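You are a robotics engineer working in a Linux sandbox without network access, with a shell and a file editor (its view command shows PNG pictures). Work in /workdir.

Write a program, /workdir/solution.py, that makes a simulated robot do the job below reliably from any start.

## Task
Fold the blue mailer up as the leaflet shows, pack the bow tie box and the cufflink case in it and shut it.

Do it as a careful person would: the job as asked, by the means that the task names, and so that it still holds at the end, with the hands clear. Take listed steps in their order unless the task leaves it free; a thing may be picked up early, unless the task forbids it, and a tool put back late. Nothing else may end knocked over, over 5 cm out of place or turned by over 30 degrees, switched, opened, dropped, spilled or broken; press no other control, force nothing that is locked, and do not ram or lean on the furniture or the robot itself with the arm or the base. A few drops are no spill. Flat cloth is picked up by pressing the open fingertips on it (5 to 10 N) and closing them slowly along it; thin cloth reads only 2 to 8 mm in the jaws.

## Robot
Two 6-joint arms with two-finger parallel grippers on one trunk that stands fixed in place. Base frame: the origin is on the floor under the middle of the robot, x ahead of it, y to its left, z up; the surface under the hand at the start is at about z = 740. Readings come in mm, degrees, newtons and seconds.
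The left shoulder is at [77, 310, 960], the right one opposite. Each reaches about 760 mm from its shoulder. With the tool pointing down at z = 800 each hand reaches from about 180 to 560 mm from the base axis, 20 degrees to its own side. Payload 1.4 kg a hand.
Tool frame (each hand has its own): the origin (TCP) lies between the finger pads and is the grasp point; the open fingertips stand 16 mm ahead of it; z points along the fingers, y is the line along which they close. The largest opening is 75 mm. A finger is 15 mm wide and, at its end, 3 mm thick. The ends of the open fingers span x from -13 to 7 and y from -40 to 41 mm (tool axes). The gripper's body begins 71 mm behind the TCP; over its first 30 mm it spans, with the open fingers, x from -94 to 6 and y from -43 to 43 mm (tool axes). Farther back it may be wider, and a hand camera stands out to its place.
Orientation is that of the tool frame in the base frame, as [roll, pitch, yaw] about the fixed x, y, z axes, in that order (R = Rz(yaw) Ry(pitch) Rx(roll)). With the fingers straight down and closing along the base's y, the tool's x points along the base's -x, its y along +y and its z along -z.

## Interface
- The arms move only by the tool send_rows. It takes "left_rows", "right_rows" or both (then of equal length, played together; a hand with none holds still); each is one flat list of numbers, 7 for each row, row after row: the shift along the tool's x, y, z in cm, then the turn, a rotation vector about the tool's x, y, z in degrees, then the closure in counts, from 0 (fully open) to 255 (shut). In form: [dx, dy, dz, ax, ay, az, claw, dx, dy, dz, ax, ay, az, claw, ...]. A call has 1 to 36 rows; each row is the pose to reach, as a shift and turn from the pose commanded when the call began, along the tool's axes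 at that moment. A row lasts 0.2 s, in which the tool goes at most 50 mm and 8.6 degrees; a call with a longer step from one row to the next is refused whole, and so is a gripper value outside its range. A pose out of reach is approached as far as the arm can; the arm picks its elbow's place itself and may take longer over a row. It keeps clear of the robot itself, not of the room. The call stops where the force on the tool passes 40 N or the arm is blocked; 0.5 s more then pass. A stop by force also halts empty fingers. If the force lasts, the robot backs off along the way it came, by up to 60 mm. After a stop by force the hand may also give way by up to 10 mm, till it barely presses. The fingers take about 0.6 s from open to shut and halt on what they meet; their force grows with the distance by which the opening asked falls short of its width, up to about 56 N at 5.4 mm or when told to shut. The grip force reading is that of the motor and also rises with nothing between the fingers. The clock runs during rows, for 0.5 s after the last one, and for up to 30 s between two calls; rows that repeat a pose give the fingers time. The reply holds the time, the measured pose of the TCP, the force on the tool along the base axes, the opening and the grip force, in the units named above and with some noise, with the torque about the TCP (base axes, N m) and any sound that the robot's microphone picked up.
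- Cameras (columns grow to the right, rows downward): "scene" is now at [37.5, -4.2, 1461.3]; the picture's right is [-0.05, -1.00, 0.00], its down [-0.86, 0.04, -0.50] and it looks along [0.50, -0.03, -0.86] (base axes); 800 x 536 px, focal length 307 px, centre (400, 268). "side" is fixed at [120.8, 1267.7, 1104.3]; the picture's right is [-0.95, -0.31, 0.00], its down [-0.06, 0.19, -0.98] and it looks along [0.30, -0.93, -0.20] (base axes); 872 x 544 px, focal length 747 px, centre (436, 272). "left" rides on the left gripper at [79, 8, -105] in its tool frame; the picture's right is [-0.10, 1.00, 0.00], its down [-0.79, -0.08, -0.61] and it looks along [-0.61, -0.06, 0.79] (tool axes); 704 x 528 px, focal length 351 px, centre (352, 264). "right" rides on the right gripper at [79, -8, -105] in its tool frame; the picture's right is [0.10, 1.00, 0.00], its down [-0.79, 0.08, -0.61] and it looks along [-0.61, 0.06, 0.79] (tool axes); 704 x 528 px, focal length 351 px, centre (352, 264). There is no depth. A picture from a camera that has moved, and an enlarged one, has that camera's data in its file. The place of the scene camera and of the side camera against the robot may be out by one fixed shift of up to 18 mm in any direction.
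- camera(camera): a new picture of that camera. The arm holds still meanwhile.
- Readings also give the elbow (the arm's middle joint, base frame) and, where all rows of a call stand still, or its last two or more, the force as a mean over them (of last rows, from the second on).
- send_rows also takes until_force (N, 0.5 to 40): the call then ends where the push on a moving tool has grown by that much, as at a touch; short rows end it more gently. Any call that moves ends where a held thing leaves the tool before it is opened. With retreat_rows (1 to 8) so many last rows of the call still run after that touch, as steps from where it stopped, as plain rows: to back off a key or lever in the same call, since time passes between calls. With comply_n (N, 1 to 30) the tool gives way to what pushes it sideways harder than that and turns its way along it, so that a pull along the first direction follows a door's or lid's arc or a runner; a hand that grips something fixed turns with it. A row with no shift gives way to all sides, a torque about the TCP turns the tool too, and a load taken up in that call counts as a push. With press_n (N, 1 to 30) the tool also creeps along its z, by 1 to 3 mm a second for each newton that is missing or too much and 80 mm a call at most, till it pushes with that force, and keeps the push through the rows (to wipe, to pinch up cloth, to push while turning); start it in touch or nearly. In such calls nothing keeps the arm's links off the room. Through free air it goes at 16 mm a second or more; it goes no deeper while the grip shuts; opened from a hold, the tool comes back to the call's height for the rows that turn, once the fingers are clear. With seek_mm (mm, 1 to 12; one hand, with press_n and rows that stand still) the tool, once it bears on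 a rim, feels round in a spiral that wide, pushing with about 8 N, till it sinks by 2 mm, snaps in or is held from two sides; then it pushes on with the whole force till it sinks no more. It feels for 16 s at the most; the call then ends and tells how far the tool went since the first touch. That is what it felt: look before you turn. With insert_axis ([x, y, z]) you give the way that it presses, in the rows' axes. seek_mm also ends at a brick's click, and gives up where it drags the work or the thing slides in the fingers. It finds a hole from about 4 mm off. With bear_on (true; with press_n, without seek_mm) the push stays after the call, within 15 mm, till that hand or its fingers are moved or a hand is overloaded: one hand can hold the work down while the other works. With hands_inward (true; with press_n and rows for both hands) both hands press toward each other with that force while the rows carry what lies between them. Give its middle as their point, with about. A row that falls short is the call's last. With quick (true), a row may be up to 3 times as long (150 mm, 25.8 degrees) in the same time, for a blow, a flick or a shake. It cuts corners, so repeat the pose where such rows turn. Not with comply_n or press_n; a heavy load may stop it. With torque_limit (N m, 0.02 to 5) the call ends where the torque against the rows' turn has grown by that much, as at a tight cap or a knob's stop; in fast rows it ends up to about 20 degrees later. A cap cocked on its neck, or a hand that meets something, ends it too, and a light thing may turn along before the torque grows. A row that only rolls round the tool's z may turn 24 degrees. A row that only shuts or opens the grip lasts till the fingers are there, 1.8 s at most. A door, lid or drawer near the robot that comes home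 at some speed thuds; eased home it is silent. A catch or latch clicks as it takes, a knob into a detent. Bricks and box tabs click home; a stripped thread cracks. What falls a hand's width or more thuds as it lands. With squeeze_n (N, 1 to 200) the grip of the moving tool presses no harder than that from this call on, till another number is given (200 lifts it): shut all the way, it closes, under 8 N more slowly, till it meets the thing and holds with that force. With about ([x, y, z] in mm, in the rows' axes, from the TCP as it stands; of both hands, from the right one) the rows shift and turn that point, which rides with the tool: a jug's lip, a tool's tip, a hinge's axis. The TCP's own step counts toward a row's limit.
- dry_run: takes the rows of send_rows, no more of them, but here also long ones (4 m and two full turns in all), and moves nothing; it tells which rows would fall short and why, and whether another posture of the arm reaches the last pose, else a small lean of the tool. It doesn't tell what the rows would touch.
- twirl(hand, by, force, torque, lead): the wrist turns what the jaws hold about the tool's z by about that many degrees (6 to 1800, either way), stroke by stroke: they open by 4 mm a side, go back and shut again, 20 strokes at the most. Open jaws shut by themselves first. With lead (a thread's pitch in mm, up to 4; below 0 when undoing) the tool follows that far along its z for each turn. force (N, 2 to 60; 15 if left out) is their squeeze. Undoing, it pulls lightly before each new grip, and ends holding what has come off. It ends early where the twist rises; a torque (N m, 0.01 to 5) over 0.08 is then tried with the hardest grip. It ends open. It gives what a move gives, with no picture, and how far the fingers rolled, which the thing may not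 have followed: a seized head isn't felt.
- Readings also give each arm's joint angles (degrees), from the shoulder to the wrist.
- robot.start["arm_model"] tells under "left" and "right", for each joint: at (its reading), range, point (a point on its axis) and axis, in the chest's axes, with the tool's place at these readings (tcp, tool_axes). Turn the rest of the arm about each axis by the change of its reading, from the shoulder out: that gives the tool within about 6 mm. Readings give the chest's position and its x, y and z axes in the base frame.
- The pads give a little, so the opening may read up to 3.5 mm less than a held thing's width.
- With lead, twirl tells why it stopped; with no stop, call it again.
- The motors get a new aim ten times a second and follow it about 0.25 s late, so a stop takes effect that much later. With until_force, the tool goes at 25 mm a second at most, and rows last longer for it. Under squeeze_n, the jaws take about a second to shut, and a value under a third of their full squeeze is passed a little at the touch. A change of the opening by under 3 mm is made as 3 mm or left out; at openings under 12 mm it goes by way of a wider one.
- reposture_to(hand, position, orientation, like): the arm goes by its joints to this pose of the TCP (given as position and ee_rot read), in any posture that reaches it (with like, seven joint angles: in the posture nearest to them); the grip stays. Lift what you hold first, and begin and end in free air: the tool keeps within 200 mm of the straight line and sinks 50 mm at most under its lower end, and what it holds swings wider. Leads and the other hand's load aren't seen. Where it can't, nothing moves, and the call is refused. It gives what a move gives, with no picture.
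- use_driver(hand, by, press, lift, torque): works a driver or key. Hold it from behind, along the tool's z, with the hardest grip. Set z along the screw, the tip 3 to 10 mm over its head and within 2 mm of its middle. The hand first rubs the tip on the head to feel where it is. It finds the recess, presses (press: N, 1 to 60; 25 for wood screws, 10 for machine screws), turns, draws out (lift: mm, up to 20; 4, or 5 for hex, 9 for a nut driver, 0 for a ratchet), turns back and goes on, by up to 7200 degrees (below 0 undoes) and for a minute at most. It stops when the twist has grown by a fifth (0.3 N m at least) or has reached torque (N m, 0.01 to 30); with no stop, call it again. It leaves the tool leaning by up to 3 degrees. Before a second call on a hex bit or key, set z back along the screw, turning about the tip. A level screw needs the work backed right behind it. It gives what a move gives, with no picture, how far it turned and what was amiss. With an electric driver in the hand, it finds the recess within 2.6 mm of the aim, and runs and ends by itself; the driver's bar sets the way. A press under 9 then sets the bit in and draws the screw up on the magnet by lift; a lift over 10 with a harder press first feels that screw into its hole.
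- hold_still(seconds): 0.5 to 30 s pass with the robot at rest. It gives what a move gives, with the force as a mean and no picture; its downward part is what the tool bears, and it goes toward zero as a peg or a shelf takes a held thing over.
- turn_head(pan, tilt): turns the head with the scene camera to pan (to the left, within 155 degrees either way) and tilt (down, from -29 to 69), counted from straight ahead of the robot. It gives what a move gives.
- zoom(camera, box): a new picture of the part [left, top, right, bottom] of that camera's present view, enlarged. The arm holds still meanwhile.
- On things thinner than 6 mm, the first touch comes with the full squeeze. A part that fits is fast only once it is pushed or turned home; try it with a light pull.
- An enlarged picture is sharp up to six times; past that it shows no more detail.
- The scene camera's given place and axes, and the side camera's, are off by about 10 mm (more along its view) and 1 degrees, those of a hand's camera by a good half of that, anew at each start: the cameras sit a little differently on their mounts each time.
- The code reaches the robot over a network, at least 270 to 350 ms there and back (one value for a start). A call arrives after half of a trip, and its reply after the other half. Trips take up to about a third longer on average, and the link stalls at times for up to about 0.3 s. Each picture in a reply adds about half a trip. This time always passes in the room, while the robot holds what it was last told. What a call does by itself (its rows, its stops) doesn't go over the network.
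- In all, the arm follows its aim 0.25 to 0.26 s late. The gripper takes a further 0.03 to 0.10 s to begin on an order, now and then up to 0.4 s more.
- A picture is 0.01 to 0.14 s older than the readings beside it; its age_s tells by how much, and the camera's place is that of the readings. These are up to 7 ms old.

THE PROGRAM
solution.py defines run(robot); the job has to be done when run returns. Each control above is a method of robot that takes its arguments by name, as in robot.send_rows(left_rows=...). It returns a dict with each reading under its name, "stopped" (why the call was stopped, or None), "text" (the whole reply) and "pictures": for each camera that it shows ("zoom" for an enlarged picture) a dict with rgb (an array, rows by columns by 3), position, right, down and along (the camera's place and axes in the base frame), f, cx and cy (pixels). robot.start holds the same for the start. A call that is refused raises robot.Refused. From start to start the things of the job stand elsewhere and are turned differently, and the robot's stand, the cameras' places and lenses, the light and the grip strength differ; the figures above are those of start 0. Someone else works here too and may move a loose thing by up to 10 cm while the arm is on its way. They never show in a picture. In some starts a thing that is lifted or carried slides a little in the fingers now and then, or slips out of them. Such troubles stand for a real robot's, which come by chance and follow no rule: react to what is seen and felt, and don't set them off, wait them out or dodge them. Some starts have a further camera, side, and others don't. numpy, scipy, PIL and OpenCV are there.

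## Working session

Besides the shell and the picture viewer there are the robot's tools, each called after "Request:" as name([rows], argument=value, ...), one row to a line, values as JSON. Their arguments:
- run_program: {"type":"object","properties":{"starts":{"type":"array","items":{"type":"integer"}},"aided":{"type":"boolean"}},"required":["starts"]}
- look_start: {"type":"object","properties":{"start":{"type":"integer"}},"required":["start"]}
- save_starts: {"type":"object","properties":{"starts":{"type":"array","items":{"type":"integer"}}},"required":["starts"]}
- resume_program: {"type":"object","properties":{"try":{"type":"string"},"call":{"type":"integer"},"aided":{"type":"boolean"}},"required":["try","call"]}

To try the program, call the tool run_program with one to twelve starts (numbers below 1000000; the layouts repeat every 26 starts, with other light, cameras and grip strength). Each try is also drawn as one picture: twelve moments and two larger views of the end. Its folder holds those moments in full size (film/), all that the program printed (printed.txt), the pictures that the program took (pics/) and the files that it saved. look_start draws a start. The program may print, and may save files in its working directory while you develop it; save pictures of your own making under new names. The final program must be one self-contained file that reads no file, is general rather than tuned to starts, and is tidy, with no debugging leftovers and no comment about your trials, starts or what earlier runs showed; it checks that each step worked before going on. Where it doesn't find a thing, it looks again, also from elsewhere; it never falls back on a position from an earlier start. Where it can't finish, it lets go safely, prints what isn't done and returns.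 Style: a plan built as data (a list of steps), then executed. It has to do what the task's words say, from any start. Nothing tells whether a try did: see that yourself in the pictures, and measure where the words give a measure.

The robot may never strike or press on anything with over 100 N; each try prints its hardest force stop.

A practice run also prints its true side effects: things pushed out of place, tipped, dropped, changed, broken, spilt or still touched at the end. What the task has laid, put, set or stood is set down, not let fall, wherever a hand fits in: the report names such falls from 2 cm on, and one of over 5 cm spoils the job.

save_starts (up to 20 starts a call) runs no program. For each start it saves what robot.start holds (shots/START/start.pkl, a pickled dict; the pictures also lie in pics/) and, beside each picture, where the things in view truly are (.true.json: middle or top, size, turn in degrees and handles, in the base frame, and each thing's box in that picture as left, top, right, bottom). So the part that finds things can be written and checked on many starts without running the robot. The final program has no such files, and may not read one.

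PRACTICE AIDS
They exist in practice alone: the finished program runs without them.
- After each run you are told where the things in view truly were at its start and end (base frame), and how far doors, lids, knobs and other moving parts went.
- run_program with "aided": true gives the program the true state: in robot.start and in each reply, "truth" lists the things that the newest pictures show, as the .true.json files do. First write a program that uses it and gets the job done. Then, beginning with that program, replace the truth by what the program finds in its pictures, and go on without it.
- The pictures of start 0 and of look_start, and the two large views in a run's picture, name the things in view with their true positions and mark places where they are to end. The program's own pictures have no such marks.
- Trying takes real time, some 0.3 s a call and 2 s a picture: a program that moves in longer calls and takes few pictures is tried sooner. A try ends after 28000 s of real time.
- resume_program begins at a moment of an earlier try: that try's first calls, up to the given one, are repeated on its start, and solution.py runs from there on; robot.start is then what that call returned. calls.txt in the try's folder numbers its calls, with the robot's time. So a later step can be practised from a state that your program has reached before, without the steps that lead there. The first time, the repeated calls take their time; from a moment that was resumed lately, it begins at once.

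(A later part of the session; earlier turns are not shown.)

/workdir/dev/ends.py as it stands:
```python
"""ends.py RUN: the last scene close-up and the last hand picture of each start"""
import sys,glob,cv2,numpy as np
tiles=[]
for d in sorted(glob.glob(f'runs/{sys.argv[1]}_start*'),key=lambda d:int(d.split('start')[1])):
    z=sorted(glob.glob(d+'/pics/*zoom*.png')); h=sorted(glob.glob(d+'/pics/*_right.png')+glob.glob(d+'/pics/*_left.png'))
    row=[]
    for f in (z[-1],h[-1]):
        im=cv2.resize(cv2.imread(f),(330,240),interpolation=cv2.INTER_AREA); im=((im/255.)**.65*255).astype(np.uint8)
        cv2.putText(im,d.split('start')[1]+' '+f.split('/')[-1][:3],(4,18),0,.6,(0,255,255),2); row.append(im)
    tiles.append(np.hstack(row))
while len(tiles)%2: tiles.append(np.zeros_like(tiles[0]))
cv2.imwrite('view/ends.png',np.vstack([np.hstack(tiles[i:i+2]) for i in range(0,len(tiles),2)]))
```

Request:
run_program(starts=[142,143,144,145,146,147,148,149,150,151,152,153], aided=false)

```text
start 142: the program ran to its end; ended at 815 s after 324 calls; force stops 0; side effects: none; picture: runs/076_start142/film.png
truly, at the start (base frame, mm): blue mailer middle [329.0, 11.0, 741.0], turned -82.0 degrees; bow tie box middle [335.0, 408.0, 749.0], turned -90.0 degrees; blue mailer inside top [333.0, 12.0, 743.0], turned -82.0 degrees; cufflink case middle [321.0, -333.0, 751.0], turned -99.0 degrees; blue mailer right front ear middle [255.0, -121.0, 741.0], turned to -0.0 degrees (shut 90.0, open 0.0); blue mailer left outer wall middle [310.0, 142.0, 741.0], turned to -0.0 degrees (shut 90.0, open 0.0); blue mailer left wall top middle [305.0, 179.0, 741.0], turned to 0.0 degrees (shut 90.0, open 0.0); blue mailer front wall middle [237.0, -1.0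, 741.0], turned to 0.0 degrees (shut 90.0, open 0.0); blue mailer left inner wall middle [300.0, 215.0, 741.0], turned to 0.0 degrees (shut 90.0, open 0.0); blue mailer right outer wall middle [347.0, -119.0, 741.0], turned to -0.0 degrees (shut 90.0, open 0.0); blue mailer left front ear middle [222.0, 119.0, 741.0], turned to -0.0 degrees (shut 90.0, open 0.0); blue mailer right wall top middle [352.0, -156.0, 741.0], turned to 0.0 degrees (shut 90.0, open 0.0); blue mailer left back ear middle [402.0, 144.0, 741.0], turned to 0.0 degrees (shut 90.0, open 0.0); blue mailer right inner wall middle [357.0, -192.0, 741.0], turned to 0.0 degrees (shut 90.0, open 0.0); blue mailer right back ear middle [436.0, -96.0, 741.0], turned to 0.0 degrees (shut 90.0, open 0.0); blue mailer back wall middle [420.0, 24.0, 741.0], turned to -0.0 degrees (shut 90.0, open 0.0)
truly, at the end (base frame, mm): blue mailer middle [444.0, -1.0, 741.0], turned -88.0 degrees; bow tie box middle [474.0, 5.0, 752.0], turned -88.0 degrees; blue mailer inside top [448.0, -1.0, 743.0], turned -88.0 degrees; cufflink case middle [425.0, -14.0, 754.0], turned -88.0 degrees; blue mailer right front ear middle [415.0, -98.0, 774.0], turned to 89.5 degrees (shut 90.0, open 0.0); blue mailer right wall top middle [448.0, -97.0, 809.0], turned to 81.3 degrees (shut 90.0, open 0.0); blue mailer left wall top middle [440.0, 94.0, 809.0], turned to 81.1 degrees (shut 90.0, open 0.0); blue mailer left front ear middle [407.0, 92.0, 774.0], turned to 89.5 degrees (shut 90.0, open 0.0); blue mailer right outer wall middle [448.0, -100.0, 775.0], turned to 89.7 degrees (shut 90.0, open 0.0); blue mailer left outer wall middle [440.0, 97.0, 775.0], turned to 89.7 degrees (shut 90.0, open 0.0)
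truly, parts that move: blue mailer right front ear turns from 90 (shut) to 0 (open) degrees: -0 at the start, -9.3 to 161.3 on the way, 89.5 at the end; blue mailer left outer wall turns from 90 (shut) to 0 (open) degrees: -0 at the start, -0 to 90.4 on the way, 89.7 at the end; blue mailer left wall top turns from 90 (shut) to 0 (open) degrees: 0 at the start, 0 to 99 on the way, 81.1 at the end; blue mailer front wall turns from 90 (shut) to 0 (open) degrees: 0 at the start, 0 to 140.8 on the way, 89.4 at the end; blue mailer left inner wall turns from 90 (shut) to 0 (open) degrees: 0 at the start, 0 to 109.6 on the way, 98.2 at the end; blue mailer right outer wall turns from 90 (shut) to 0 (open) degrees: -0 at the start, -0 to 90.4 on the way, 89.7 at the end; blue mailer left front ear turns from 90 (shut) to 0 (open) degrees: -0 at the start, -9.3 to 160 on the way, 89.5 at the end; blue mailer right wall top turns from 90 (shut) to 0 (open) degrees: 0 at the start, 0 to 98.4 on the way, 81.3 at the end
The mailer is folded, packed and shut.

start 143: the program ran to its end; ended at 855 s after 332 calls; force stops 1, the hardest at 40 N; side effects: none; picture: runs/076_start143/film.png
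truly, at the start (base frame, mm): blue mailer middle [399.0, 21.0, 741.0], turned -76.0 degrees; bow tie box middle [471.0, 278.0, 749.0], turned 81.0 degrees; blue mailer inside top [403.0, 21.0, 743.0], turned -76.0 degrees; cufflink case middle [536.0, -231.0, 751.0], turned 69.0 degrees; blue mailer left inner wall middle [351.0, 220.0, 741.0], turned to 0.0 degrees (shut 90.0, open 0.0); blue mailer left wall top middle [359.0, 185.0, 741.0], turned to 0.0 degrees (shut 90.0, open 0.0); blue mailer right inner wall middle [447.0, -179.0, 741.0], turned to 0.0 degrees (shut 90.0, open 0.0); blue mailer left outer wall middle [368.0, 149.0, 741.0], turned to -0.0 degrees (shut 90.0, open 0.0); blue mailer right wall top middle [438.0, -144.0, 741.0], turned to 0.0 degrees (shut 90.0, open 0.0); blue mailer left front ear middle [282.0, 117.0, 741.0], turned to -0.0 degrees (shut 90.0, open 0.0); blue mailer right front ear middle [339.0, -119.0, 741.0], turned to -0.0 degrees (shut 90.0, open 0.0)
truly, at the end (base frame, mm): blue mailer middle [456.0, 14.0, 741.0], turned -85.0 degrees; bow tie box middle [486.0, 28.0, 752.0], turned 95.0 degrees; blue mailer inside top [460.0, 14.0, 743.0], turned -85.0 degrees; cufflink case middle [438.0, 2.0, 754.0], turned -85.0 degrees; blue mailer left wall top middle [448.0, 108.0, 809.0], turned to 80.4 degrees (shut 90.0, open 0.0); blue mailer left front ear middle [415.0, 106.0, 774.0], turned to 89.5 degrees (shut 90.0, open 0.0); blue mailer right front ear middle [431.0, -84.0, 774.0], turned to 89.5 degrees (shut 90.0, open 0.0); blue mailer left outer wall middle [448.0, 112.0, 775.0], turned to 89.7 degrees (shut 90.0, open 0.0)
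truly, parts that move: blue mailer left inner wall turns from 90 (shut) to 0 (open) degrees: 0 at the start, -0.1 to 109.6 on the way, 98.9 at the end; blue mailer left wall top turns from 90 (shut) to 0 (open) degrees: 0 at the start, -0.1 to 98.4 on the way, 80.4 at the end; blue mailer right inner wall turns from 90 (shut) to 0 (open) degrees: 0 at the start, 0 to 109.8 on the way, 98.8 at the end; blue mailer left outer wall turns from 90 (shut) to 0 (open) degrees: -0 at the start, -0 to 90.4 on the way, 89.7 at the end; blue mailer right wall top turns from 90 (shut) to 0 (open) degrees: 0 at the start, -0.1 to 98.3 on the way, 80.5 at the end; blue mailer left front ear turns from 90 (shut) to 0 (open) degrees: -0 at the start, -7.7 to 157.8 on the way, 89.5 at the end; blue mailer right front ear turns from 90 (shut) to 0 (open) degrees: -0 at the start, -7.7 to 161.5 on the way, 89.5 at the end; blue mailer left back ear turns from 90 (shut) to 0 (open) degrees: 0 at the start, -40 to 155.5 on the way, 89.5 at the end
bend up the front wall: a move was stopped in row 12 (right hand): the force on the tool passed its limit at 40 N (the readings are from after the stop); the commanded pose is now the measured one
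The mailer is folded, packed and shut.

start 144: the program ran to its end; ended at 808 s after 310 calls; force stops 0; side effects: none; picture: runs/076_start144/film.png
truly, at the start (base frame, mm): blue mailer middle [386.0, 7.0, 741.0], turned -48.0 degrees; bow tie box middle [372.0, 307.0, 749.0], turned -112.0 degrees; blue mailer inside top [389.0, 9.0, 743.0], turned -48.0 degrees; cufflink case middle [224.0, -293.0, 751.0], turned 41.0 degrees; blue mailer left outer wall middle [298.0, 105.0, 741.0], turned to -0.0 degrees (shut 90.0, open 0.0); blue mailer left wall top middle [273.0, 132.0, 741.0], turned to 0.0 degrees (shut 90.0, open 0.0); blue mailer left inner wall middle [249.0, 159.0, 741.0], turned to 0.0 degrees (shut 90.0, open 0.0); blue mailer right front ear middle [400.0, -145.0, 741.0], turned to -0.0 degrees (shut 90.0, open 0.0); blue mailer left back ear middle [373.0, 158.0, 741.0], turned to 0.0 degrees (shut 90.0, open 0.0); blue mailer left front ear middle [237.0, 36.0, 741.0], turned to -0.0 degrees (shut 90.0, open 0.0); blue mailer front wall middle [318.0, -55.0, 741.0], turned to 0.0 degrees (shut 90.0, open 0.0); blue mailer right outer wall middle [475.0, -92.0, 741.0], turned to -0.0 degrees (shut 90.0, open 0.0); blue mailer back wall middle [455.0, 69.0, 741.0], turned to -0.0 degrees (shut 90.0, open 0.0); blue mailer right wall top middle [499.0, -119.0, 741.0], turned to 0.0 degrees (shut 90.0, open 0.0); blue mailer left lid wing middle [448.0, 213.0, 741.0], turned to 0.0 degrees (shut 90.0, open 0.0); blue mailer right inner wall middle [524.0, -146.0, 741.0], turned to 0.0 degrees (shut 90.0, open 0.0)
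truly, at the end (base frame, mm): blue mailer middle [434.0, 0.0, 741.0], turned -86.0 degrees; bow tie box middle [465.0, 4.0, 752.0], turned -87.0 degrees; blue mailer inside top [438.0, 0.0, 743.0], turned -86.0 degrees; cufflink case middle [416.0, -12.0, 754.0], turned 94.0 degrees; blue mailer right front ear middle [407.0, -98.0, 774.0], turned to 89.5 degrees (shut 90.0, open 0.0); blue mailer right wall top middle [440.0, -95.0, 809.0], turned to 80.7 degrees (shut 90.0, open 0.0); blue mailer left wall top middle [427.0, 94.0, 809.0], turned to 80.8 degrees (shut 90.0, open 0.0); blue mailer left front ear middle [394.0, 92.0, 774.0], turned to 89.5 degrees (shut 90.0, open 0.0); blue mailer right outer wall middle [440.0, -99.0, 775.0], turned to 89.7 degrees (shut 90.0, open 0.0); blue mailer left outer wall middle [427.0, 98.0, 775.0], turned to 89.7 degrees (shut 90.0, open 0.0); blue mailer right inner wall middle [440.0, -92.0, 777.0], turned to 98.6 degrees (shut 90.0, open 0.0)
truly, parts that move: blue mailer left outer wall turns from 90 (shut) to 0 (open) degrees: -0 at the start, -0 to 90.4 on the way, 89.7 at the end; blue mailer left wall top turns from 90 (shut) to 0 (open) degrees: 0 at the start, -0.1 to 98.3 on the way, 80.8 at the end; blue mailer left inner wall turns from 90 (shut) to 0 (open) degrees: 0 at the start, 0 to 109.7 on the way, 98.5 at the end; blue mailer right front ear turns from 90 (shut) to 0 (open) degrees: -0 at the start, -7.5 to 158.2 on the way, 89.5 at the end; blue mailer left back ear turns from 90 (shut) to 0 (open) degrees: 0 at the start, -46 to 153.3 on the way, 89.5 at the end; blue mailer left front ear turns from 90 (shut) to 0 (open) degrees: -0 at the start, -7.5 to 161.8 on the way, 89.5 at the end;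 blue mailer front wall turns from 90 (shut) to 0 (open) degrees: 0 at the start, 0 to 140 on the way, 89.3 at the end; blue mailer right outer wall turns from 90 (shut) to 0 (open) degrees: -0 at the start, -0 to 90.4 on the way, 89.7 at the end
The mailer is folded, packed and shut.

start 145: the program ran to its end; ended at 828 s after 329 calls; force stops 0; side effects: none; picture: runs/076_start145/film.png
truly, at the start (base frame, mm): blue mailer middle [508.0, -26.0, 741.0], turned 46.0 degrees; bow tie box middle [525.0, 390.0, 749.0], turned 122.0 degrees; blue mailer inside top [505.0, -24.0, 743.0], turned 46.0 degrees; cufflink case middle [510.0, -256.0, 751.0], turned -168.0 degrees; blue mailer tuck flap middle [314.0, 163.0, 741.0], turned to -0.0 degrees (shut 90.0, open 0.0); blue mailer lid middle [377.0, 102.0, 741.0], turned to -0.0 degrees (shut 90.0, open 0.0); blue mailer right lid wing middle [455.0, 182.0, 741.0], turned to 0.0 degrees (shut 90.0, open 0.0); blue mailer back wall middle [442.0, 38.0, 741.0], turned to -0.0 degrees (shut 90.0, open 0.0); blue mailer left lid wing middle [298.0, 22.0, 741.0], turned to 0.0 degrees (shut 90.0, open 0.0); blue mailer right back ear middle [528.0, 124.0, 741.0], turned to 0.0 degrees (shut 90.0, open 0.0); blue mailer left back ear middle [358.0, -49.0, 741.0], turned to 0.0 degrees (shut 90.0, open 0.0); blue mailer right outer wall middle [600.0, 68.0, 741.0], turned to -0.0 degrees (shut 90.0, open 0.0); blue mailer right wall top middle [626.0, 94.0, 741.0], turned to 0.0 degrees (shut 90.0, open 0.0); blue mailer left outer wall middle [416.0, -121.0, 741.0], turned to -0.0 degrees (shut 90.0, open 0.0); blue mailer right inner wall middle [651.0, 120.0, 741.0], turned to 0.0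 degrees (shut 90.0, open 0.0); blue mailer left wall top middle [390.0, -147.0, 741.0], turned to 0.0 degrees (shut 90.0, open 0.0)
truly, at the end (base frame, mm): blue mailer middle [440.0, 6.0, 741.0], turned -85.0 degrees; bow tie box middle [472.0, 11.0, 752.0], turned 95.0 degrees; blue mailer inside top [444.0, 6.0, 743.0], turned -85.0 degrees; cufflink case middle [423.0, -6.0, 754.0], turned -85.0 degrees; blue mailer left wall top middle [433.0, 101.0, 809.0], turned to 81.4 degrees (shut 90.0, open 0.0); blue mailer left front ear middle [400.0, 98.0, 774.0], turned to 89.5 degrees (shut 90.0, open 0.0); blue mailer right front ear middle [415.0, -91.0, 774.0], turned to 89.5 degrees (shut 90.0, open 0.0); blue mailer left outer wall middle [433.0, 104.0, 775.0], turned to 89.6 degrees (shut 90.0, open 0.0); blue mailer right wall top middle [448.0, -89.0, 809.0], turned to 80.4 degrees (shut 90.0, open 0.0)
truly, parts that move: blue mailer tuck flap turns from 90 (shut) to 0 (open) degrees: -0 at the start, -0 to 124.9 on the way, 88.2 at the end; blue mailer lid turns from 90 (shut) to 0 (open) degrees: -0 at the start, -10.5 to 91.4 on the way, 91.4 at the end; blue mailer right lid wing turns from 90 (shut) to 0 (open) degrees: 0 at the start, -0.2 to 92 on the way, 89.1 at the end; blue mailer back wall turns from 90 (shut) to 0 (open) degrees: -0 at the start, -0 to 153.4 on the way, 90.9 at the end; blue mailer left lid wing turns from 90 (shut) to 0 (open) degrees: 0 at the start, 0 to 92.5 on the way, 89.1 at the end; blue mailer right back ear turns from 90 (shut) to 0 (open) degrees: 0 at the start, -53.1 to 151 on the way, 89.5 at the end; blue mailer left back ear turns from 90 (shut) to 0 (open) degrees: 0 at the start, -53.1 to 155.5 on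 the way, 89.5 at the end; blue mailer right outer wall turns from 90 (shut) to 0 (open) degrees: -0 at the start, -0 to 90.4 on the way, 89.7 at the end
The mailer is folded, packed and shut.

start 146: the program ran to its end; ended at 825 s after 321 calls; force stops 0; side effects: none; picture: runs/076_start146/film.png
truly, at the start (base frame, mm): blue mailer middle [372.0, -27.0, 741.0], turned -83.0 degrees; bow tie box middle [512.0, 273.0, 749.0], turned -146.0 degrees; blue mailer inside top [376.0, -26.0, 743.0], turned -83.0 degrees; cufflink case middle [273.0, -410.0, 751.0], turned 21.0 degrees; blue mailer left outer wall middle [356.0, 104.0, 741.0], turned to -0.0 degrees (shut 90.0, open 0.0); blue mailer left wall top middle [351.0, 141.0, 741.0], turned to 0.0 degrees (shut 90.0, open 0.0); blue mailer left front ear middle [267.0, 82.0, 741.0], turned to -0.0 degrees (shut 90.0, open 0.0); blue mailer left inner wall middle [347.0, 177.0, 741.0], turned to 0.0 degrees (shut 90.0, open 0.0); blue mailer left back ear middle [448.0, 105.0, 741.0], turned to 0.0 degrees (shut 90.0, open 0.0); blue mailer right front ear middle [297.0, -159.0, 741.0], turned to -0.0 degrees (shut 90.0, open 0.0); blue mailer front wall middle [281.0, -38.0, 741.0], turned to 0.0 degrees (shut 90.0, open 0.0); blue mailer right outer wall middle [388.0, -158.0, 741.0], turned to -0.0 degrees (shut 90.0, open 0.0); blue mailer right wall top middle [393.0, -194.0, 741.0], turned to 0.0 degrees (shut 90.0, open 0.0); blue mailer back wall middle [464.0, -15.0, 741.0], turned to -0.0 degrees (shut 90.0, open 0.0); blue mailer right inner wall middle [398.0, -230.0, 741.0], turned to 0.0 degrees (shut 90.0, open 0.0); blue mailer left lid wing middle [541.0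, 107.0, 741.0], turned to 0.0 degrees (shut 90.0, open 0.0)
truly, at the end (base frame, mm): blue mailer middle [440.0, -13.0, 741.0], turned -90.0 degrees; bow tie box middle [470.0, -11.0, 752.0], turned -90.0 degrees; blue mailer inside top [444.0, -13.0, 743.0], turned -90.0 degrees; cufflink case middle [422.0, -26.0, 754.0], turned 90.0 degrees; blue mailer right front ear middle [408.0, -109.0, 774.0], turned to 89.5 degrees (shut 90.0, open 0.0); blue mailer right wall top middle [441.0, -109.0, 809.0], turned to 83.3 degrees (shut 90.0, open 0.0); blue mailer left wall top middle [439.0, 82.0, 809.0], turned to 81.9 degrees (shut 90.0, open 0.0); blue mailer left front ear middle [406.0, 81.0, 774.0], turned to 89.6 degrees (shut 90.0, open 0.0)
truly, parts that move: blue mailer left outer wall turns from 90 (shut) to 0 (open) degrees: -0 at the start, -0 to 90.5 on the way, 89.6 at the end; blue mailer left wall top turns from 90 (shut) to 0 (open) degrees: 0 at the start, 0 to 98.7 on the way, 81.9 at the end; blue mailer left front ear turns from 90 (shut) to 0 (open) degrees: -0 at the start, -11.4 to 158.5 on the way, 89.6 at the end; blue mailer left inner wall turns from 90 (shut) to 0 (open) degrees: 0 at the start, 0 to 102.1 on the way, 97.5 at the end; blue mailer left back ear turns from 90 (shut) to 0 (open) degrees: 0 at the start, -47.4 to 158.2 on the way, 89.5 at the end; blue mailer right front ear turns from 90 (shut) to 0 (open) degrees: -0 at the start, -11.4 to 161.6 on the way, 89.5 at the end; blue mailer front wall turns from 90 (shut) to 0 (open) degrees: 0 at the start, 0 to 141.8 on the way, 89.4 at the end; blue mailer right outer wall turns from 90 (shut) to 0 (open) degrees: -0 at the start, -0 to 90.4 on the way, 89.6 at the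 end
The mailer is folded, packed and shut.

start 147: the program ran to its end; ended at 801 s after 310 calls; force stops 0; side effects: none; picture: runs/076_start147/film.png
truly, at the start (base frame, mm): blue mailer middle [364.0, -75.0, 741.0], turned -26.0 degrees; bow tie box middle [558.0, 273.0, 749.0], turned 92.0 degrees; blue mailer inside top [366.0, -71.0, 743.0], turned -26.0 degrees; cufflink case middle [527.0, -327.0, 751.0], turned 98.0 degrees; blue mailer left lid wing middle [343.0, 140.0, 741.0], turned to 0.0 degrees (shut 90.0, open 0.0); blue mailer tuck flap middle [481.0, 170.0, 741.0], turned to -0.0 degrees (shut 90.0, open 0.0); blue mailer right front ear middle [434.0, -209.0, 741.0], turned to -0.0 degrees (shut 90.0, open 0.0); blue mailer front wall middle [324.0, -158.0, 741.0], turned to 0.0 degrees (shut 90.0, open 0.0); blue mailer left back ear middle [294.0, 60.0, 741.0], turned to 0.0 degrees (shut 90.0, open 0.0)
truly, at the end (base frame, mm): blue mailer middle [431.0, 4.0, 741.0], turned -89.0 degrees; bow tie box middle [461.0, 12.0, 752.0], turned 90.0 degrees; blue mailer inside top [435.0, 4.0, 743.0], turned -89.0 degrees; cufflink case middle [411.0, -9.0, 754.0], turned 90.0 degrees; blue mailer left wall top middle [429.0, 99.0, 809.0], turned to 80.3 degrees (shut 90.0, open 0.0); blue mailer left front ear middle [396.0, 98.0, 774.0], turned to 89.5 degrees (shut 90.0, open 0.0); blue mailer right front ear middle [399.0, -92.0, 774.0], turned to 89.5 degrees (shut 90.0, open 0.0); blue mailer right wall top middle [432.0, -91.0, 809.0], turned to 81.8 degrees (shut 90.0, open 0.0); blue mailer left outer wall middle [429.0, 102.0, 775.0], turned to 89.7 degrees (shut 90.0, open 0.0); blue mailer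 right outer wall middle [432.0, -95.0, 775.0], turned to 89.6 degrees (shut 90.0, open 0.0); blue mailer left inner wall middle [430.0, 95.0, 777.0], turned to 99.0 degrees (shut 90.0, open 0.0); blue mailer left lid wing middle [431.0, 91.0, 781.0], turned to 89.1 degrees (shut 90.0, open 0.0); blue mailer right inner wall middle [432.0, -88.0, 776.0], turned to 97.5 degrees (shut 90.0, open 0.0); blue mailer right lid wing middle [433.0, -84.0, 781.0], turned to 89.1 degrees (shut 90.0, open 0.0)
truly, parts that move: blue mailer left lid wing turns from 90 (shut) to 0 (open) degrees: 0 at the start, -0.3 to 90.8 on the way, 89.1 at the end; blue mailer tuck flap turns from 90 (shut) to 0 (open) degrees: -0 at the start, -0 to 126.3 on the way, 88.3 at the end; blue mailer right front ear turns from 90 (shut) to 0 (open) degrees: -0 at the start, -7.6 to 162.2 on the way, 89.5 at the end; blue mailer front wall turns from 90 (shut) to 0 (open) degrees: 0 at the start, 0 to 140 on the way, 89.4 at the end; blue mailer left back ear turns from 90 (shut) to 0 (open) degrees: 0 at the start, -44.2 to 149.5 on the way, 89.5 at the end; blue mailer left front ear turns from 90 (shut) to 0 (open) degrees: -0 at the start, -7.6 to 161.7 on the way, 89.5 at the end; blue mailer lid turns from 90 (shut) to 0 (open) degrees: -0 at the start, -11.8 to 91.3 on the way, 91.3 at the end; blue mailer back wall turns from 90 (shut) to 0 (open) degrees: -0 at the start, -0.1 to 150.9 on the way, 91 at the end
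The mailer is folded, packed and shut.

start 148: the program ran to its end; ended at 800 s after 310 calls; force stops 0; side effects: none; picture: runs/076_start148/film.png
truly, at the start (base frame, mm): blue mailer middle [365.0, -35.0, 741.0], turned -70.0 degrees; bow tie box middle [516.0, 264.0, 749.0], turned -38.0 degrees; blue mailer inside top [369.0, -33.0, 743.0], turned -70.0 degrees; cufflink case middle [335.0, -439.0, 751.0], turned -107.0 degrees; blue mailer right front ear middle [321.0, -180.0, 741.0], turned to -0.0 degrees (shut 90.0, open 0.0); blue mailer right outer wall middle [410.0, -159.0, 741.0], turned to -0.0 degrees (shut 90.0, open 0.0); blue mailer right wall top middle [423.0, -193.0, 741.0], turned to 0.0 degrees (shut 90.0, open 0.0); blue mailer right inner wall middle [435.0, -227.0, 741.0], turned to 0.0 degrees (shut 90.0, open 0.0); blue mailer front wall middle [278.0, -66.0, 741.0], turned to 0.0 degrees (shut 90.0, open 0.0); blue mailer right back ear middle [492.0, -117.0, 741.0], turned to 0.0 degrees (shut 90.0, open 0.0); blue mailer back wall middle [452.0, -3.0, 741.0], turned to -0.0 degrees (shut 90.0, open 0.0); blue mailer right lid wing middle [576.0, -77.0, 741.0], turned to 0.0 degrees (shut 90.0, open 0.0); blue mailer left front ear middle [238.0, 48.0, 741.0], turned to -0.0 degrees (shut 90.0, open 0.0); blue mailer left outer wall middle [320.0, 90.0, 741.0], turned to -0.0 degrees (shut 90.0, open 0.0); blue mailer lid middle [538.0, 28.0, 741.0], turned to -0.0 degrees (shut 90.0, open 0.0); blue mailer left back ear middle [410.0, 111.0, 741.0], turned to 0.0 degrees (shut 90.0, open 0.0)
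truly, at the end (base frame, mm): blue mailer middle [436.0, 0.0, 741.0], turned -89.0 degrees; bow tie box middle [467.0, 4.0, 752.0], turned 91.0 degrees; blue mailer inside top [440.0, 0.0, 743.0], turned -89.0 degrees; cufflink case middle [417.0, -13.0, 754.0], turned -89.0 degrees; blue mailer right front ear middle [405.0, -95.0, 774.0], turned to 89.6 degrees (shut 90.0, open 0.0); blue mailer right wall top middle [438.0, -95.0, 809.0], turned to 80.3 degrees (shut 90.0, open 0.0); blue mailer left front ear middle [401.0, 95.0, 774.0], turned to 89.5 degrees (shut 90.0, open 0.0); blue mailer left wall top middle [434.0, 96.0, 809.0], turned to 80.3 degrees (shut 90.0, open 0.0); blue mailer right outer wall middle [438.0, -98.0, 775.0], turned to 89.7 degrees (shut 90.0, open 0.0)
truly, parts that move: blue mailer right front ear turns from 90 (shut) to 0 (open) degrees: -0 at the start, -9.3 to 162 on the way, 89.6 at the end; blue mailer right outer wall turns from 90 (shut) to 0 (open) degrees: -0 at the start, -0 to 90.4 on the way, 89.7 at the end; blue mailer right wall top turns from 90 (shut) to 0 (open) degrees: 0 at the start, 0 to 98.7 on the way, 80.3 at the end; blue mailer right inner wall turns from 90 (shut) to 0 (open) degrees: 0 at the start, 0 to 109.8 on the way, 99 at the end; blue mailer front wall turns from 90 (shut) to 0 (open) degrees: 0 at the start, 0 to 140.8 on the way, 89.4 at the end; blue mailer right back ear turns from 90 (shut) to 0 (open) degrees: 0 at the start, -51.5 to 150.4 on the way, 89.5 at the end; blue mailer back wall turns from 90 (shut) to 0 (open) degrees: -0 at the start, -0 to 152.9 on the way, 91 at the end; blue mailer right lid wing turns from 90 (shut) to 0 (open) degrees: 0 at the start, -0.7 to 92.3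 on the way, 89.1 at the end
The mailer is folded, packed and shut.

start 149: the program ran to its end; ended at 805 s after 320 calls; force stops 0; side effects: none; picture: runs/076_start149/film.png
truly, at the start (base frame, mm): blue mailer middle [511.0, 108.0, 741.0], turned 140.0 degrees; bow tie box middle [606.0, 332.0, 749.0], turned 113.0 degrees; blue mailer inside top [509.0, 105.0, 743.0], turned 140.0 degrees; cufflink case middle [457.0, -252.0, 751.0], turned -84.0 degrees; blue mailer tuck flap middle [339.0, -100.0, 741.0], turned to -0.0 degrees (shut 90.0, open 0.0); blue mailer right lid wing middle [308.0, 38.0, 741.0], turned to 0.0 degrees (shut 90.0, open 0.0); blue mailer lid middle [395.0, -33.0, 741.0], turned to -0.0 degrees (shut 90.0, open 0.0); blue mailer left lid wing middle [481.0, -105.0, 741.0], turned to 0.0 degrees (shut 90.0, open 0.0); blue mailer right back ear middle [360.0, 115.0, 741.0], turned to 0.0 degrees (shut 90.0, open 0.0); blue mailer back wall middle [452.0, 37.0, 741.0], turned to -0.0 degrees (shut 90.0, open 0.0); blue mailer left back ear middle [547.0, -39.0, 741.0], turned to 0.0 degrees (shut 90.0, open 0.0); blue mailer right outer wall middle [410.0, 192.0, 741.0], turned to -0.0 degrees (shut 90.0, open 0.0); blue mailer right wall top middle [381.0, 216.0, 741.0], turned to 0.0 degrees (shut 90.0, open 0.0); blue mailer right inner wall middle [353.0, 239.0, 741.0], turned to 0.0 degrees (shut 90.0, open 0.0); blue mailer right front ear middle [476.0, 256.0, 741.0], turned to -0.0 degrees (shut 90.0, open 0.0); blue mailer left outer wall middle [613.0, 24.0, 741.0], turned to -0.0 degrees (shut 90.0, open 0.0)
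truly, at the end (base frame, mm): blue mailer middle [439.0, 3.0, 741.0], turned -88.0 degrees; bow tie box middle [470.0, 14.0, 752.0], turned 92.0 degrees; blue mailer inside top [443.0, 3.0, 743.0], turned -88.0 degrees; cufflink case middle [419.0, -9.0, 754.0], turned -88.0 degrees; blue mailer left wall top middle [435.0, 98.0, 809.0], turned to 80.4 degrees (shut 90.0, open 0.0); blue mailer left front ear middle [403.0, 97.0, 774.0], turned to 89.5 degrees (shut 90.0, open 0.0); blue mailer right front ear middle [410.0, -93.0, 774.0], turned to 89.5 degrees (shut 90.0, open 0.0); blue mailer right wall top middle [443.0, -92.0, 809.0], turned to 80.7 degrees (shut 90.0, open 0.0); blue mailer left outer wall middle [435.0, 102.0, 775.0], turned to 89.7 degrees (shut 90.0, open 0.0)
truly, parts that move: blue mailer tuck flap turns from 90 (shut) to 0 (open) degrees: -0 at the start, -0 to 125.4 on the way, 88.1 at the end; blue mailer right lid wing turns from 90 (shut) to 0 (open) degrees: 0 at the start, 0 to 95 on the way, 89.1 at the end; blue mailer lid turns from 90 (shut) to 0 (open) degrees: -0 at the start, -11.6 to 91.5 on the way, 91.5 at the end; blue mailer left lid wing turns from 90 (shut) to 0 (open) degrees: 0 at the start, -0.8 to 89.1 on the way, 89.1 at the end; blue mailer right back ear turns from 90 (shut) to 0 (open) degrees: 0 at the start, -42.5 to 154.2 on the way, 89.5 at the end; blue mailer back wall turns from 90 (shut) to 0 (open) degrees: -0 at the start, -0 to 150.5 on the way, 90.8 at the end; blue mailer left back ear turns from 90 (shut) to 0 (open) degrees: 0 at the start, -42.5 to 150.7 on the way, 89.5 at the end; blue mailer right outer wall turns from 90 (shut) to 0 (open) degrees: -0 at the start, -0 to 90.4 on the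 way, 89.7 at the end
The mailer is folded, packed and shut.

start 150: the program ran to its end; ended at 784 s after 302 calls; force stops 0; side effects: none; picture: runs/076_start150/film.png
truly, at the start (base frame, mm): blue mailer middle [404.0, 44.0, 741.0], turned -89.0 degrees; bow tie box middle [325.0, 457.0, 749.0], turned 139.0 degrees; blue mailer inside top [408.0, 44.0, 743.0], turned -89.0 degrees; cufflink case middle [346.0, -343.0, 751.0], turned 76.0 degrees; blue mailer left front ear middle [311.0, 164.0, 741.0], turned to -0.0 degrees (shut 90.0, open 0.0); blue mailer left outer wall middle [402.0, 176.0, 741.0], turned to -0.0 degrees (shut 90.0, open 0.0); blue mailer left wall top middle [401.0, 213.0, 741.0], turned to 0.0 degrees (shut 90.0, open 0.0); blue mailer front wall middle [312.0, 43.0, 741.0], turned to 0.0 degrees (shut 90.0, open 0.0); blue mailer left inner wall middle [401.0, 249.0, 741.0], turned to 0.0 degrees (shut 90.0, open 0.0); blue mailer left back ear middle [493.0, 167.0, 741.0], turned to 0.0 degrees (shut 90.0, open 0.0); blue mailer back wall middle [497.0, 46.0, 741.0], turned to -0.0 degrees (shut 90.0, open 0.0); blue mailer right front ear middle [315.0, -79.0, 741.0], turned to -0.0 degrees (shut 90.0, open 0.0); blue mailer right outer wall middle [406.0, -88.0, 741.0], turned to -0.0 degrees (shut 90.0, open 0.0); blue mailer right inner wall middle [407.0, -161.0, 741.0], turned to 0.0 degrees (shut 90.0, open 0.0); blue mailer left lid wing middle [586.0, 159.0, 741.0], turned to 0.0 degrees (shut 90.0, open 0.0); blue mailer right wall top middle [407.0, -125.0, 741.0], turned to 0.0 degrees (shut 90.0, open 0.0)
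truly, at the end (base frame, mm): blue mailer middle [450.0, 7.0, 741.0], turned -84.0 degrees; bow tie box middle [481.0, 18.0, 752.0], turned -84.0 degrees; blue mailer inside top [454.0, 8.0, 743.0], turned -84.0 degrees; blue mailer left wall top middle [440.0, 102.0, 809.0], turned to 81.1 degrees (shut 90.0, open 0.0); blue mailer left front ear middle [407.0, 98.0, 774.0], turned to 89.5 degrees (shut 90.0, open 0.0); blue mailer right front ear middle [427.0, -91.0, 774.0], turned to 89.5 degrees (shut 90.0, open 0.0); blue mailer left outer wall middle [439.0, 105.0, 775.0], turned to 89.7 degrees (shut 90.0, open 0.0); blue mailer right wall top middle [459.0, -87.0, 809.0], turned to 80.3 degrees (shut 90.0, open 0.0)
truly, parts that move: blue mailer left front ear turns from 90 (shut) to 0 (open) degrees: -0 at the start, -5.8 to 161.3 on the way, 89.5 at the end; blue mailer left outer wall turns from 90 (shut) to 0 (open) degrees: -0 at the start, -0 to 90.4 on the way, 89.7 at the end; blue mailer left wall top turns from 90 (shut) to 0 (open) degrees: 0 at the start, -0.1 to 98 on the way, 81.1 at the end; blue mailer front wall turns from 90 (shut) to 0 (open) degrees: 0 at the start, 0 to 138.7 on the way, 89.4 at the end; blue mailer left inner wall turns from 90 (shut) to 0 (open) degrees: 0 at the start, 0 to 105.7 on the way, 98.3 at the end; blue mailer left back ear turns from 90 (shut) to 0 (open) degrees: 0 at the start, -49.5 to 153 on the way, 89.5 at the end; blue mailer back wall turns from 90 (shut) to 0 (open) degrees: -0 at the start, -0 to 152.4 on the way, 90.8 at the end; blue mailer right front ear turns from 90 (shut) to 0 (open) degrees: -0 at the start, -5.8 to 160.9 on the way, 89.5 at the end
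The mailer is folded, packed and shut.

start 151: the program ran to its end; ended at 793 s after 311 calls; force stops 0; side effects: none; picture: runs/076_start151/film.png
truly, at the start (base frame, mm): blue mailer middle [406.0, 62.0, 741.0], turned -25.0 degrees; bow tie box middle [355.0, 410.0, 749.0], turned -63.0 degrees; blue mailer inside top [408.0, 66.0, 743.0], turned -25.0 degrees; cufflink case middle [363.0, -246.0, 751.0], turned 12.0 degrees; blue mailer left front ear middle [258.0, 31.0, 741.0], turned to -0.0 degrees (shut 90.0, open 0.0); blue mailer front wall middle [367.0, -22.0, 741.0], turned to 0.0 degrees (shut 90.0, open 0.0); blue mailer left outer wall middle [287.0, 118.0, 741.0], turned to -0.0 degrees (shut 90.0, open 0.0); blue mailer left wall top middle [253.0, 134.0, 741.0], turned to -0.0 degrees (shut 90.0, open 0.0); blue mailer left inner wall middle [221.0, 149.0, 741.0], turned to -0.0 degrees (shut 90.0, open 0.0); blue mailer left back ear middle [335.0, 196.0, 741.0], turned to 0.0 degrees (shut 90.0, open 0.0); blue mailer right front ear middle [477.0, -72.0, 741.0], turned to -0.0 degrees (shut 90.0, open 0.0); blue mailer left lid wing middle [383.0, 276.0, 741.0], turned to 0.0 degrees (shut 90.0, open 0.0); blue mailer back wall middle [446.0, 146.0, 741.0], turned to -0.0 degrees (shut 90.0, open 0.0); blue mailer lid middle [484.0, 228.0, 741.0], turned to -0.0 degrees (shut 90.0, open 0.0); blue mailer right outer wall middle [526.0, 6.0, 741.0], turned to -0.0 degrees (shut 90.0, open 0.0); blue mailer right wall top middle [559.0, -10.0, 741.0], turned to 0.0 degrees (shut 90.0, open 0.0)
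truly, at the end (base frame, mm): blue mailer middle [454.0, -4.0, 741.0], turned -91.0 degrees; bow tie box middle [485.0, 3.0, 752.0], turned -92.0 degrees; blue mailer inside top [458.0, -4.0, 743.0], turned -91.0 degrees; cufflink case middle [434.0, -17.0, 754.0], turned 89.0 degrees; blue mailer left front ear middle [423.0, 92.0, 774.0], turned to 89.5 degrees (shut 90.0, open 0.0); blue mailer left wall top middle [456.0, 91.0, 809.0], turned to 80.4 degrees (shut 90.0, open 0.0); blue mailer right front ear middle [419.0, -98.0, 774.0], turned to 89.5 degrees (shut 90.0, open 0.0); blue mailer right wall top middle [452.0, -99.0, 809.0], turned to 81.8 degrees (shut 90.0, open 0.0)
truly, parts that move: blue mailer left front ear turns from 90 (shut) to 0 (open) degrees: -0 at the start, -12.5 to 161.2 on the way, 89.5 at the end; blue mailer front wall turns from 90 (shut) to 0 (open) degrees: 0 at the start, 0 to 142.3 on the way, 89.4 at the end; blue mailer left outer wall turns from 90 (shut) to 0 (open) degrees: -0 at the start, -0 to 90.4 on the way, 89.7 at the end; blue mailer left wall top turns from 90 (shut) to 0 (open) degrees: -0 at the start, -0 to 98.8 on the way, 80.4 at the end; blue mailer left inner wall turns from 90 (shut) to 0 (open) degrees: -0 at the start, -0 to 105.6 on the way, 98.9 at the end; blue mailer left back ear turns from 90 (shut) to 0 (open) degrees: 0 at the start, -43.6 to 150.8 on the way, 89.5 at the end; blue mailer right front ear turns from 90 (shut) to 0 (open) degrees: -0 at the start, -12.5 to 158 on the way, 89.5 at the end; blue mailer left lid wing turns from 90 (shut) to 0 (open) degrees: 0 at the start, 0 to 93.3 on the way, 89.1 at the end
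The mailer is folded, packed and shut.

start 152: the program ran to its end; ended at 853 s after 336 calls; force stops 0; side effects: none; picture: runs/076_start152/film.png
truly, at the start (base frame, mm): blue mailer middle [433.0, -52.0, 741.0], turned -89.0 degrees; bow tie box middle [623.0, 231.0, 749.0], turned 66.0 degrees; blue mailer inside top [437.0, -52.0, 743.0], turned -89.0 degrees; cufflink case middle [551.0, -270.0, 751.0], turned 177.0 degrees; blue mailer right inner wall middle [435.0, -257.0, 741.0], turned to 0.0 degrees (shut 90.0, open 0.0); blue mailer left inner wall middle [431.0, 153.0, 741.0], turned to 0.0 degrees (shut 90.0, open 0.0); blue mailer right wall top middle [434.0, -221.0, 741.0], turned to 0.0 degrees (shut 90.0, open 0.0); blue mailer left wall top middle [431.0, 117.0, 741.0], turned to 0.0 degrees (shut 90.0, open 0.0); blue mailer right front ear middle [343.0, -174.0, 741.0], turned to -0.0 degrees (shut 90.0, open 0.0); blue mailer right outer wall middle [434.0, -184.0, 741.0], turned to -0.0 degrees (shut 90.0, open 0.0); blue mailer left front ear middle [340.0, 69.0, 741.0], turned to -0.0 degrees (shut 90.0, open 0.0); blue mailer left outer wall middle [431.0, 80.0, 741.0], turned to -0.0 degrees (shut 90.0, open 0.0)
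truly, at the end (base frame, mm): blue mailer middle [458.0, 7.0, 741.0], turned -86.0 degrees; bow tie box middle [489.0, 11.0, 752.0], turned -86.0 degrees; blue mailer inside top [462.0, 8.0, 743.0], turned -86.0 degrees; cufflink case middle [440.0, -6.0, 754.0], turned -86.0 degrees; blue mailer left wall top middle [451.0, 102.0, 809.0], turned to 80.4 degrees (shut 90.0, open 0.0); blue mailer left front ear middle [418.0, 100.0, 774.0], turned to 89.5 degrees (shut 90.0, open 0.0); blue mailer right front ear middle [432.0, -90.0, 774.0], turned to 89.5 degrees (shut 90.0, open 0.0); blue mailer right wall top middle [465.0, -88.0, 809.0], turned to 80.5 degrees (shut 90.0, open 0.0)
truly, parts that move: blue mailer right inner wall turns from 90 (shut) to 0 (open) degrees: 0 at the start, 0 to 109.9 on the way, 98.8 at the end; blue mailer left inner wall turns from 90 (shut) to 0 (open) degrees: 0 at the start, 0 to 99 on the way, 98.9 at the end; blue mailer right wall top turns from 90 (shut) to 0 (open) degrees: 0 at the start, 0 to 98.2 on the way, 80.5 at the end; blue mailer left wall top turns from 90 (shut) to 0 (open) degrees: 0 at the start, 0 to 98.3 on the way, 80.4 at the end; blue mailer right front ear turns from 90 (shut) to 0 (open) degrees: -0 at the start, -6.4 to 161.5 on the way, 89.5 at the end; blue mailer right outer wall turns from 90 (shut) to 0 (open) degrees: -0 at the start, -0 to 90.4 on the way, 89.7 at the end; blue mailer left front ear turns from 90 (shut) to 0 (open) degrees: -0 at the start, -6.4 to 161.5 on the way, 89.5 at the end; blue mailer left outer wall turns from 90 (shut) to 0 (open) degrees: -0 at the start, -0 to 90.4 on the way, 89.7 at the end
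The mailer is folded, packed and shut.

start 153: the program ran to its end; ended at 858 s after 341 calls; force stops 0; side effects: none; picture: runs/076_start153/film.png
truly, at the start (base frame, mm): blue mailer middle [512.0, 134.0, 741.0], turned -164.0 degrees; bow tie box middle [355.0, 379.0, 749.0], turned -103.0 degrees; blue mailer inside top [513.0, 130.0, 743.0], turned -164.0 degrees; cufflink case middle [420.0, -297.0, 751.0], turned 97.0 degrees; blue mailer right front ear middle [370.0, 189.0, 741.0], turned to -0.0 degrees (shut 90.0, open 0.0); blue mailer right outer wall middle [385.0, 98.0, 741.0], turned to -0.0 degrees (shut 90.0, open 0.0); blue mailer right wall top middle [349.0, 88.0, 741.0], turned to 0.0 degrees (shut 90.0, open 0.0); blue mailer right inner wall middle [314.0, 79.0, 741.0], turned to 0.0 degrees (shut 90.0, open 0.0); blue mailer front wall middle [487.0, 223.0, 741.0], turned to 0.0 degrees (shut 90.0, open 0.0); blue mailer right back ear middle [420.0, 14.0, 741.0], turned to 0.0 degrees (shut 90.0, open 0.0); blue mailer right lid wing middle [454.0, -73.0, 741.0], turned to 0.0 degrees (shut 90.0, open 0.0); blue mailer back wall middle [537.0, 45.0, 741.0], turned to -0.0 degrees (shut 90.0, open 0.0); blue mailer left front ear middle [604.0, 255.0, 741.0], turned to -0.0 degrees (shut 90.0, open 0.0); blue mailer left outer wall middle [639.0, 170.0, 741.0], turned to -0.0 degrees (shut 90.0, open 0.0); blue mailer lid middle [562.0, -42.0, 741.0], turned to -0.0 degrees (shut 90.0, open 0.0); blue mailer left back ear middle [653.0, 80.0, 741.0], turned to 0.0 degrees (shut 90.0, open 0.0)
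truly, at the end (base frame, mm): blue mailer middle [439.0, 1.0, 741.0], turned -88.0 degrees; bow tie box middle [471.0, 6.0, 752.0], turned -88.0 degrees; blue mailer inside top [443.0, 1.0, 743.0], turned -88.0 degrees; cufflink case middle [421.0, -12.0, 754.0], turned 92.0 degrees; blue mailer right front ear middle [410.0, -96.0, 774.0], turned to 89.5 degrees (shut 90.0, open 0.0); blue mailer right wall top middle [443.0, -95.0, 809.0], turned to 80.2 degrees (shut 90.0, open 0.0); blue mailer left wall top middle [435.0, 96.0, 809.0], turned to 80.7 degrees (shut 90.0, open 0.0); blue mailer left front ear middle [403.0, 94.0, 774.0], turned to 89.5 degrees (shut 90.0, open 0.0); blue mailer right outer wall middle [443.0, -98.0, 775.0], turned to 89.7 degrees (shut 90.0, open 0.0)
truly, parts that move: blue mailer right front ear turns from 90 (shut) to 0 (open) degrees: -0 at the start, -13 to 159.8 on the way, 89.5 at the end; blue mailer right outer wall turns from 90 (shut) to 0 (open) degrees: -0 at the start, -0 to 90.4 on the way, 89.7 at the end; blue mailer right wall top turns from 90 (shut) to 0 (open) degrees: 0 at the start, 0 to 98.2 on the way, 80.2 at the end; blue mailer right inner wall turns from 90 (shut) to 0 (open) degrees: 0 at the start, 0 to 105.6 on the way, 99.1 at the end; blue mailer front wall turns from 90 (shut) to 0 (open) degrees: 0 at the start, 0 to 142.5 on the way, 89.4 at the end; blue mailer right back ear turns from 90 (shut) to 0 (open) degrees: 0 at the start, -58.7 to 155.8 on the way, 89.5 at the end; blue mailer right lid wing turns from 90 (shut) to 0 (open) degrees: 0 at the start, 0 to 94.2 on the way, 89.1 at the end; blue mailer back wall turns from 90 (shut) to 0 (open) degrees: -0 at the start, -0.1 to 155.1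 on the way, 90.9 at the end
move the bow tie box out of the way: something is in the way of the fingers
The mailer is folded, packed and shut.
```

```bash
cd /workdir && cmp solution.py solution_076.py && echo same && python3 dev/ends.py 076; ls runs/076_start150 runs/076_start150/pics | head -120; cat runs/076_start150/printed.txt | tail -30
```

```text
same
runs/076_start150:
calls.txt
film
film.png
pics
printed.txt
solution.py

runs/076_start150/pics:
000_left.json
000_left.png
000_right.json
000_right.png
000_scene.json
000_scene.png
000_side.json
000_side.png
004_scene.json
004_scene.png
005_zoom.json
005_zoom.png
007_zoom.json
007_zoom.png
010_left.json
010_left.png
012_left.json
012_left.png
015_left.json
015_left.png
017_left.json
017_left.png
020_left.json
020_left.png
022_left.json
022_left.png
025_zoom.json
025_zoom.png
028_right.json
028_right.png
030_right.json
030_right.png
033_right.json
033_right.png
035_right.json
035_right.png
038_right.json
038_right.png
040_right.json
040_right.png
043_zoom.json
043_zoom.png
044_zoom.json
044_zoom.png
045_zoom.json
045_zoom.png
046_zoom.json
046_zoom.png
047_zoom.json
047_zoom.png
050_right.json
050_right.png
063_zoom.json
063_zoom.png
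064_zoom.json
064_zoom.png
065_zoom.json
065_zoom.png
069_zoom.json
069_zoom.png
076_zoom.json
076_zoom.png
079_zoom.json
079_zoom.png
086_zoom.json
086_zoom.png
090_zoom.json
090_zoom.png
096_zoom.json
096_zoom.png
100_zoom.json
100_zoom.png
106_zoom.json
106_zoom.png
110_zoom.json
110_zoom.png
120_zoom.json
120_zoom.png
124_zoom.json
124_zoom.png
134_zoom.json
134_zoom.png
138_zoom.json
138_zoom.png
144_zoom.json
144_zoom.png
147_zoom.json
147_zoom.png
153_zoom.json
153_zoom.png
157_zoom.json
157_zoom.png
161_zoom.json
161_zoom.png
168_zoom.json
168_zoom.png
175_zoom.json
175_zoom.png
178_zoom.json
178_zoom.png
183_zoom.json
183_zoom.png
190_zoom.json
190_zoom.png
197_zoom.json
197_zoom.png
200_zoom.json
200_zoom.png
205_zoom.json
205_zoom.png
210_zoom.json
The mailer is folded, packed and shut.
```

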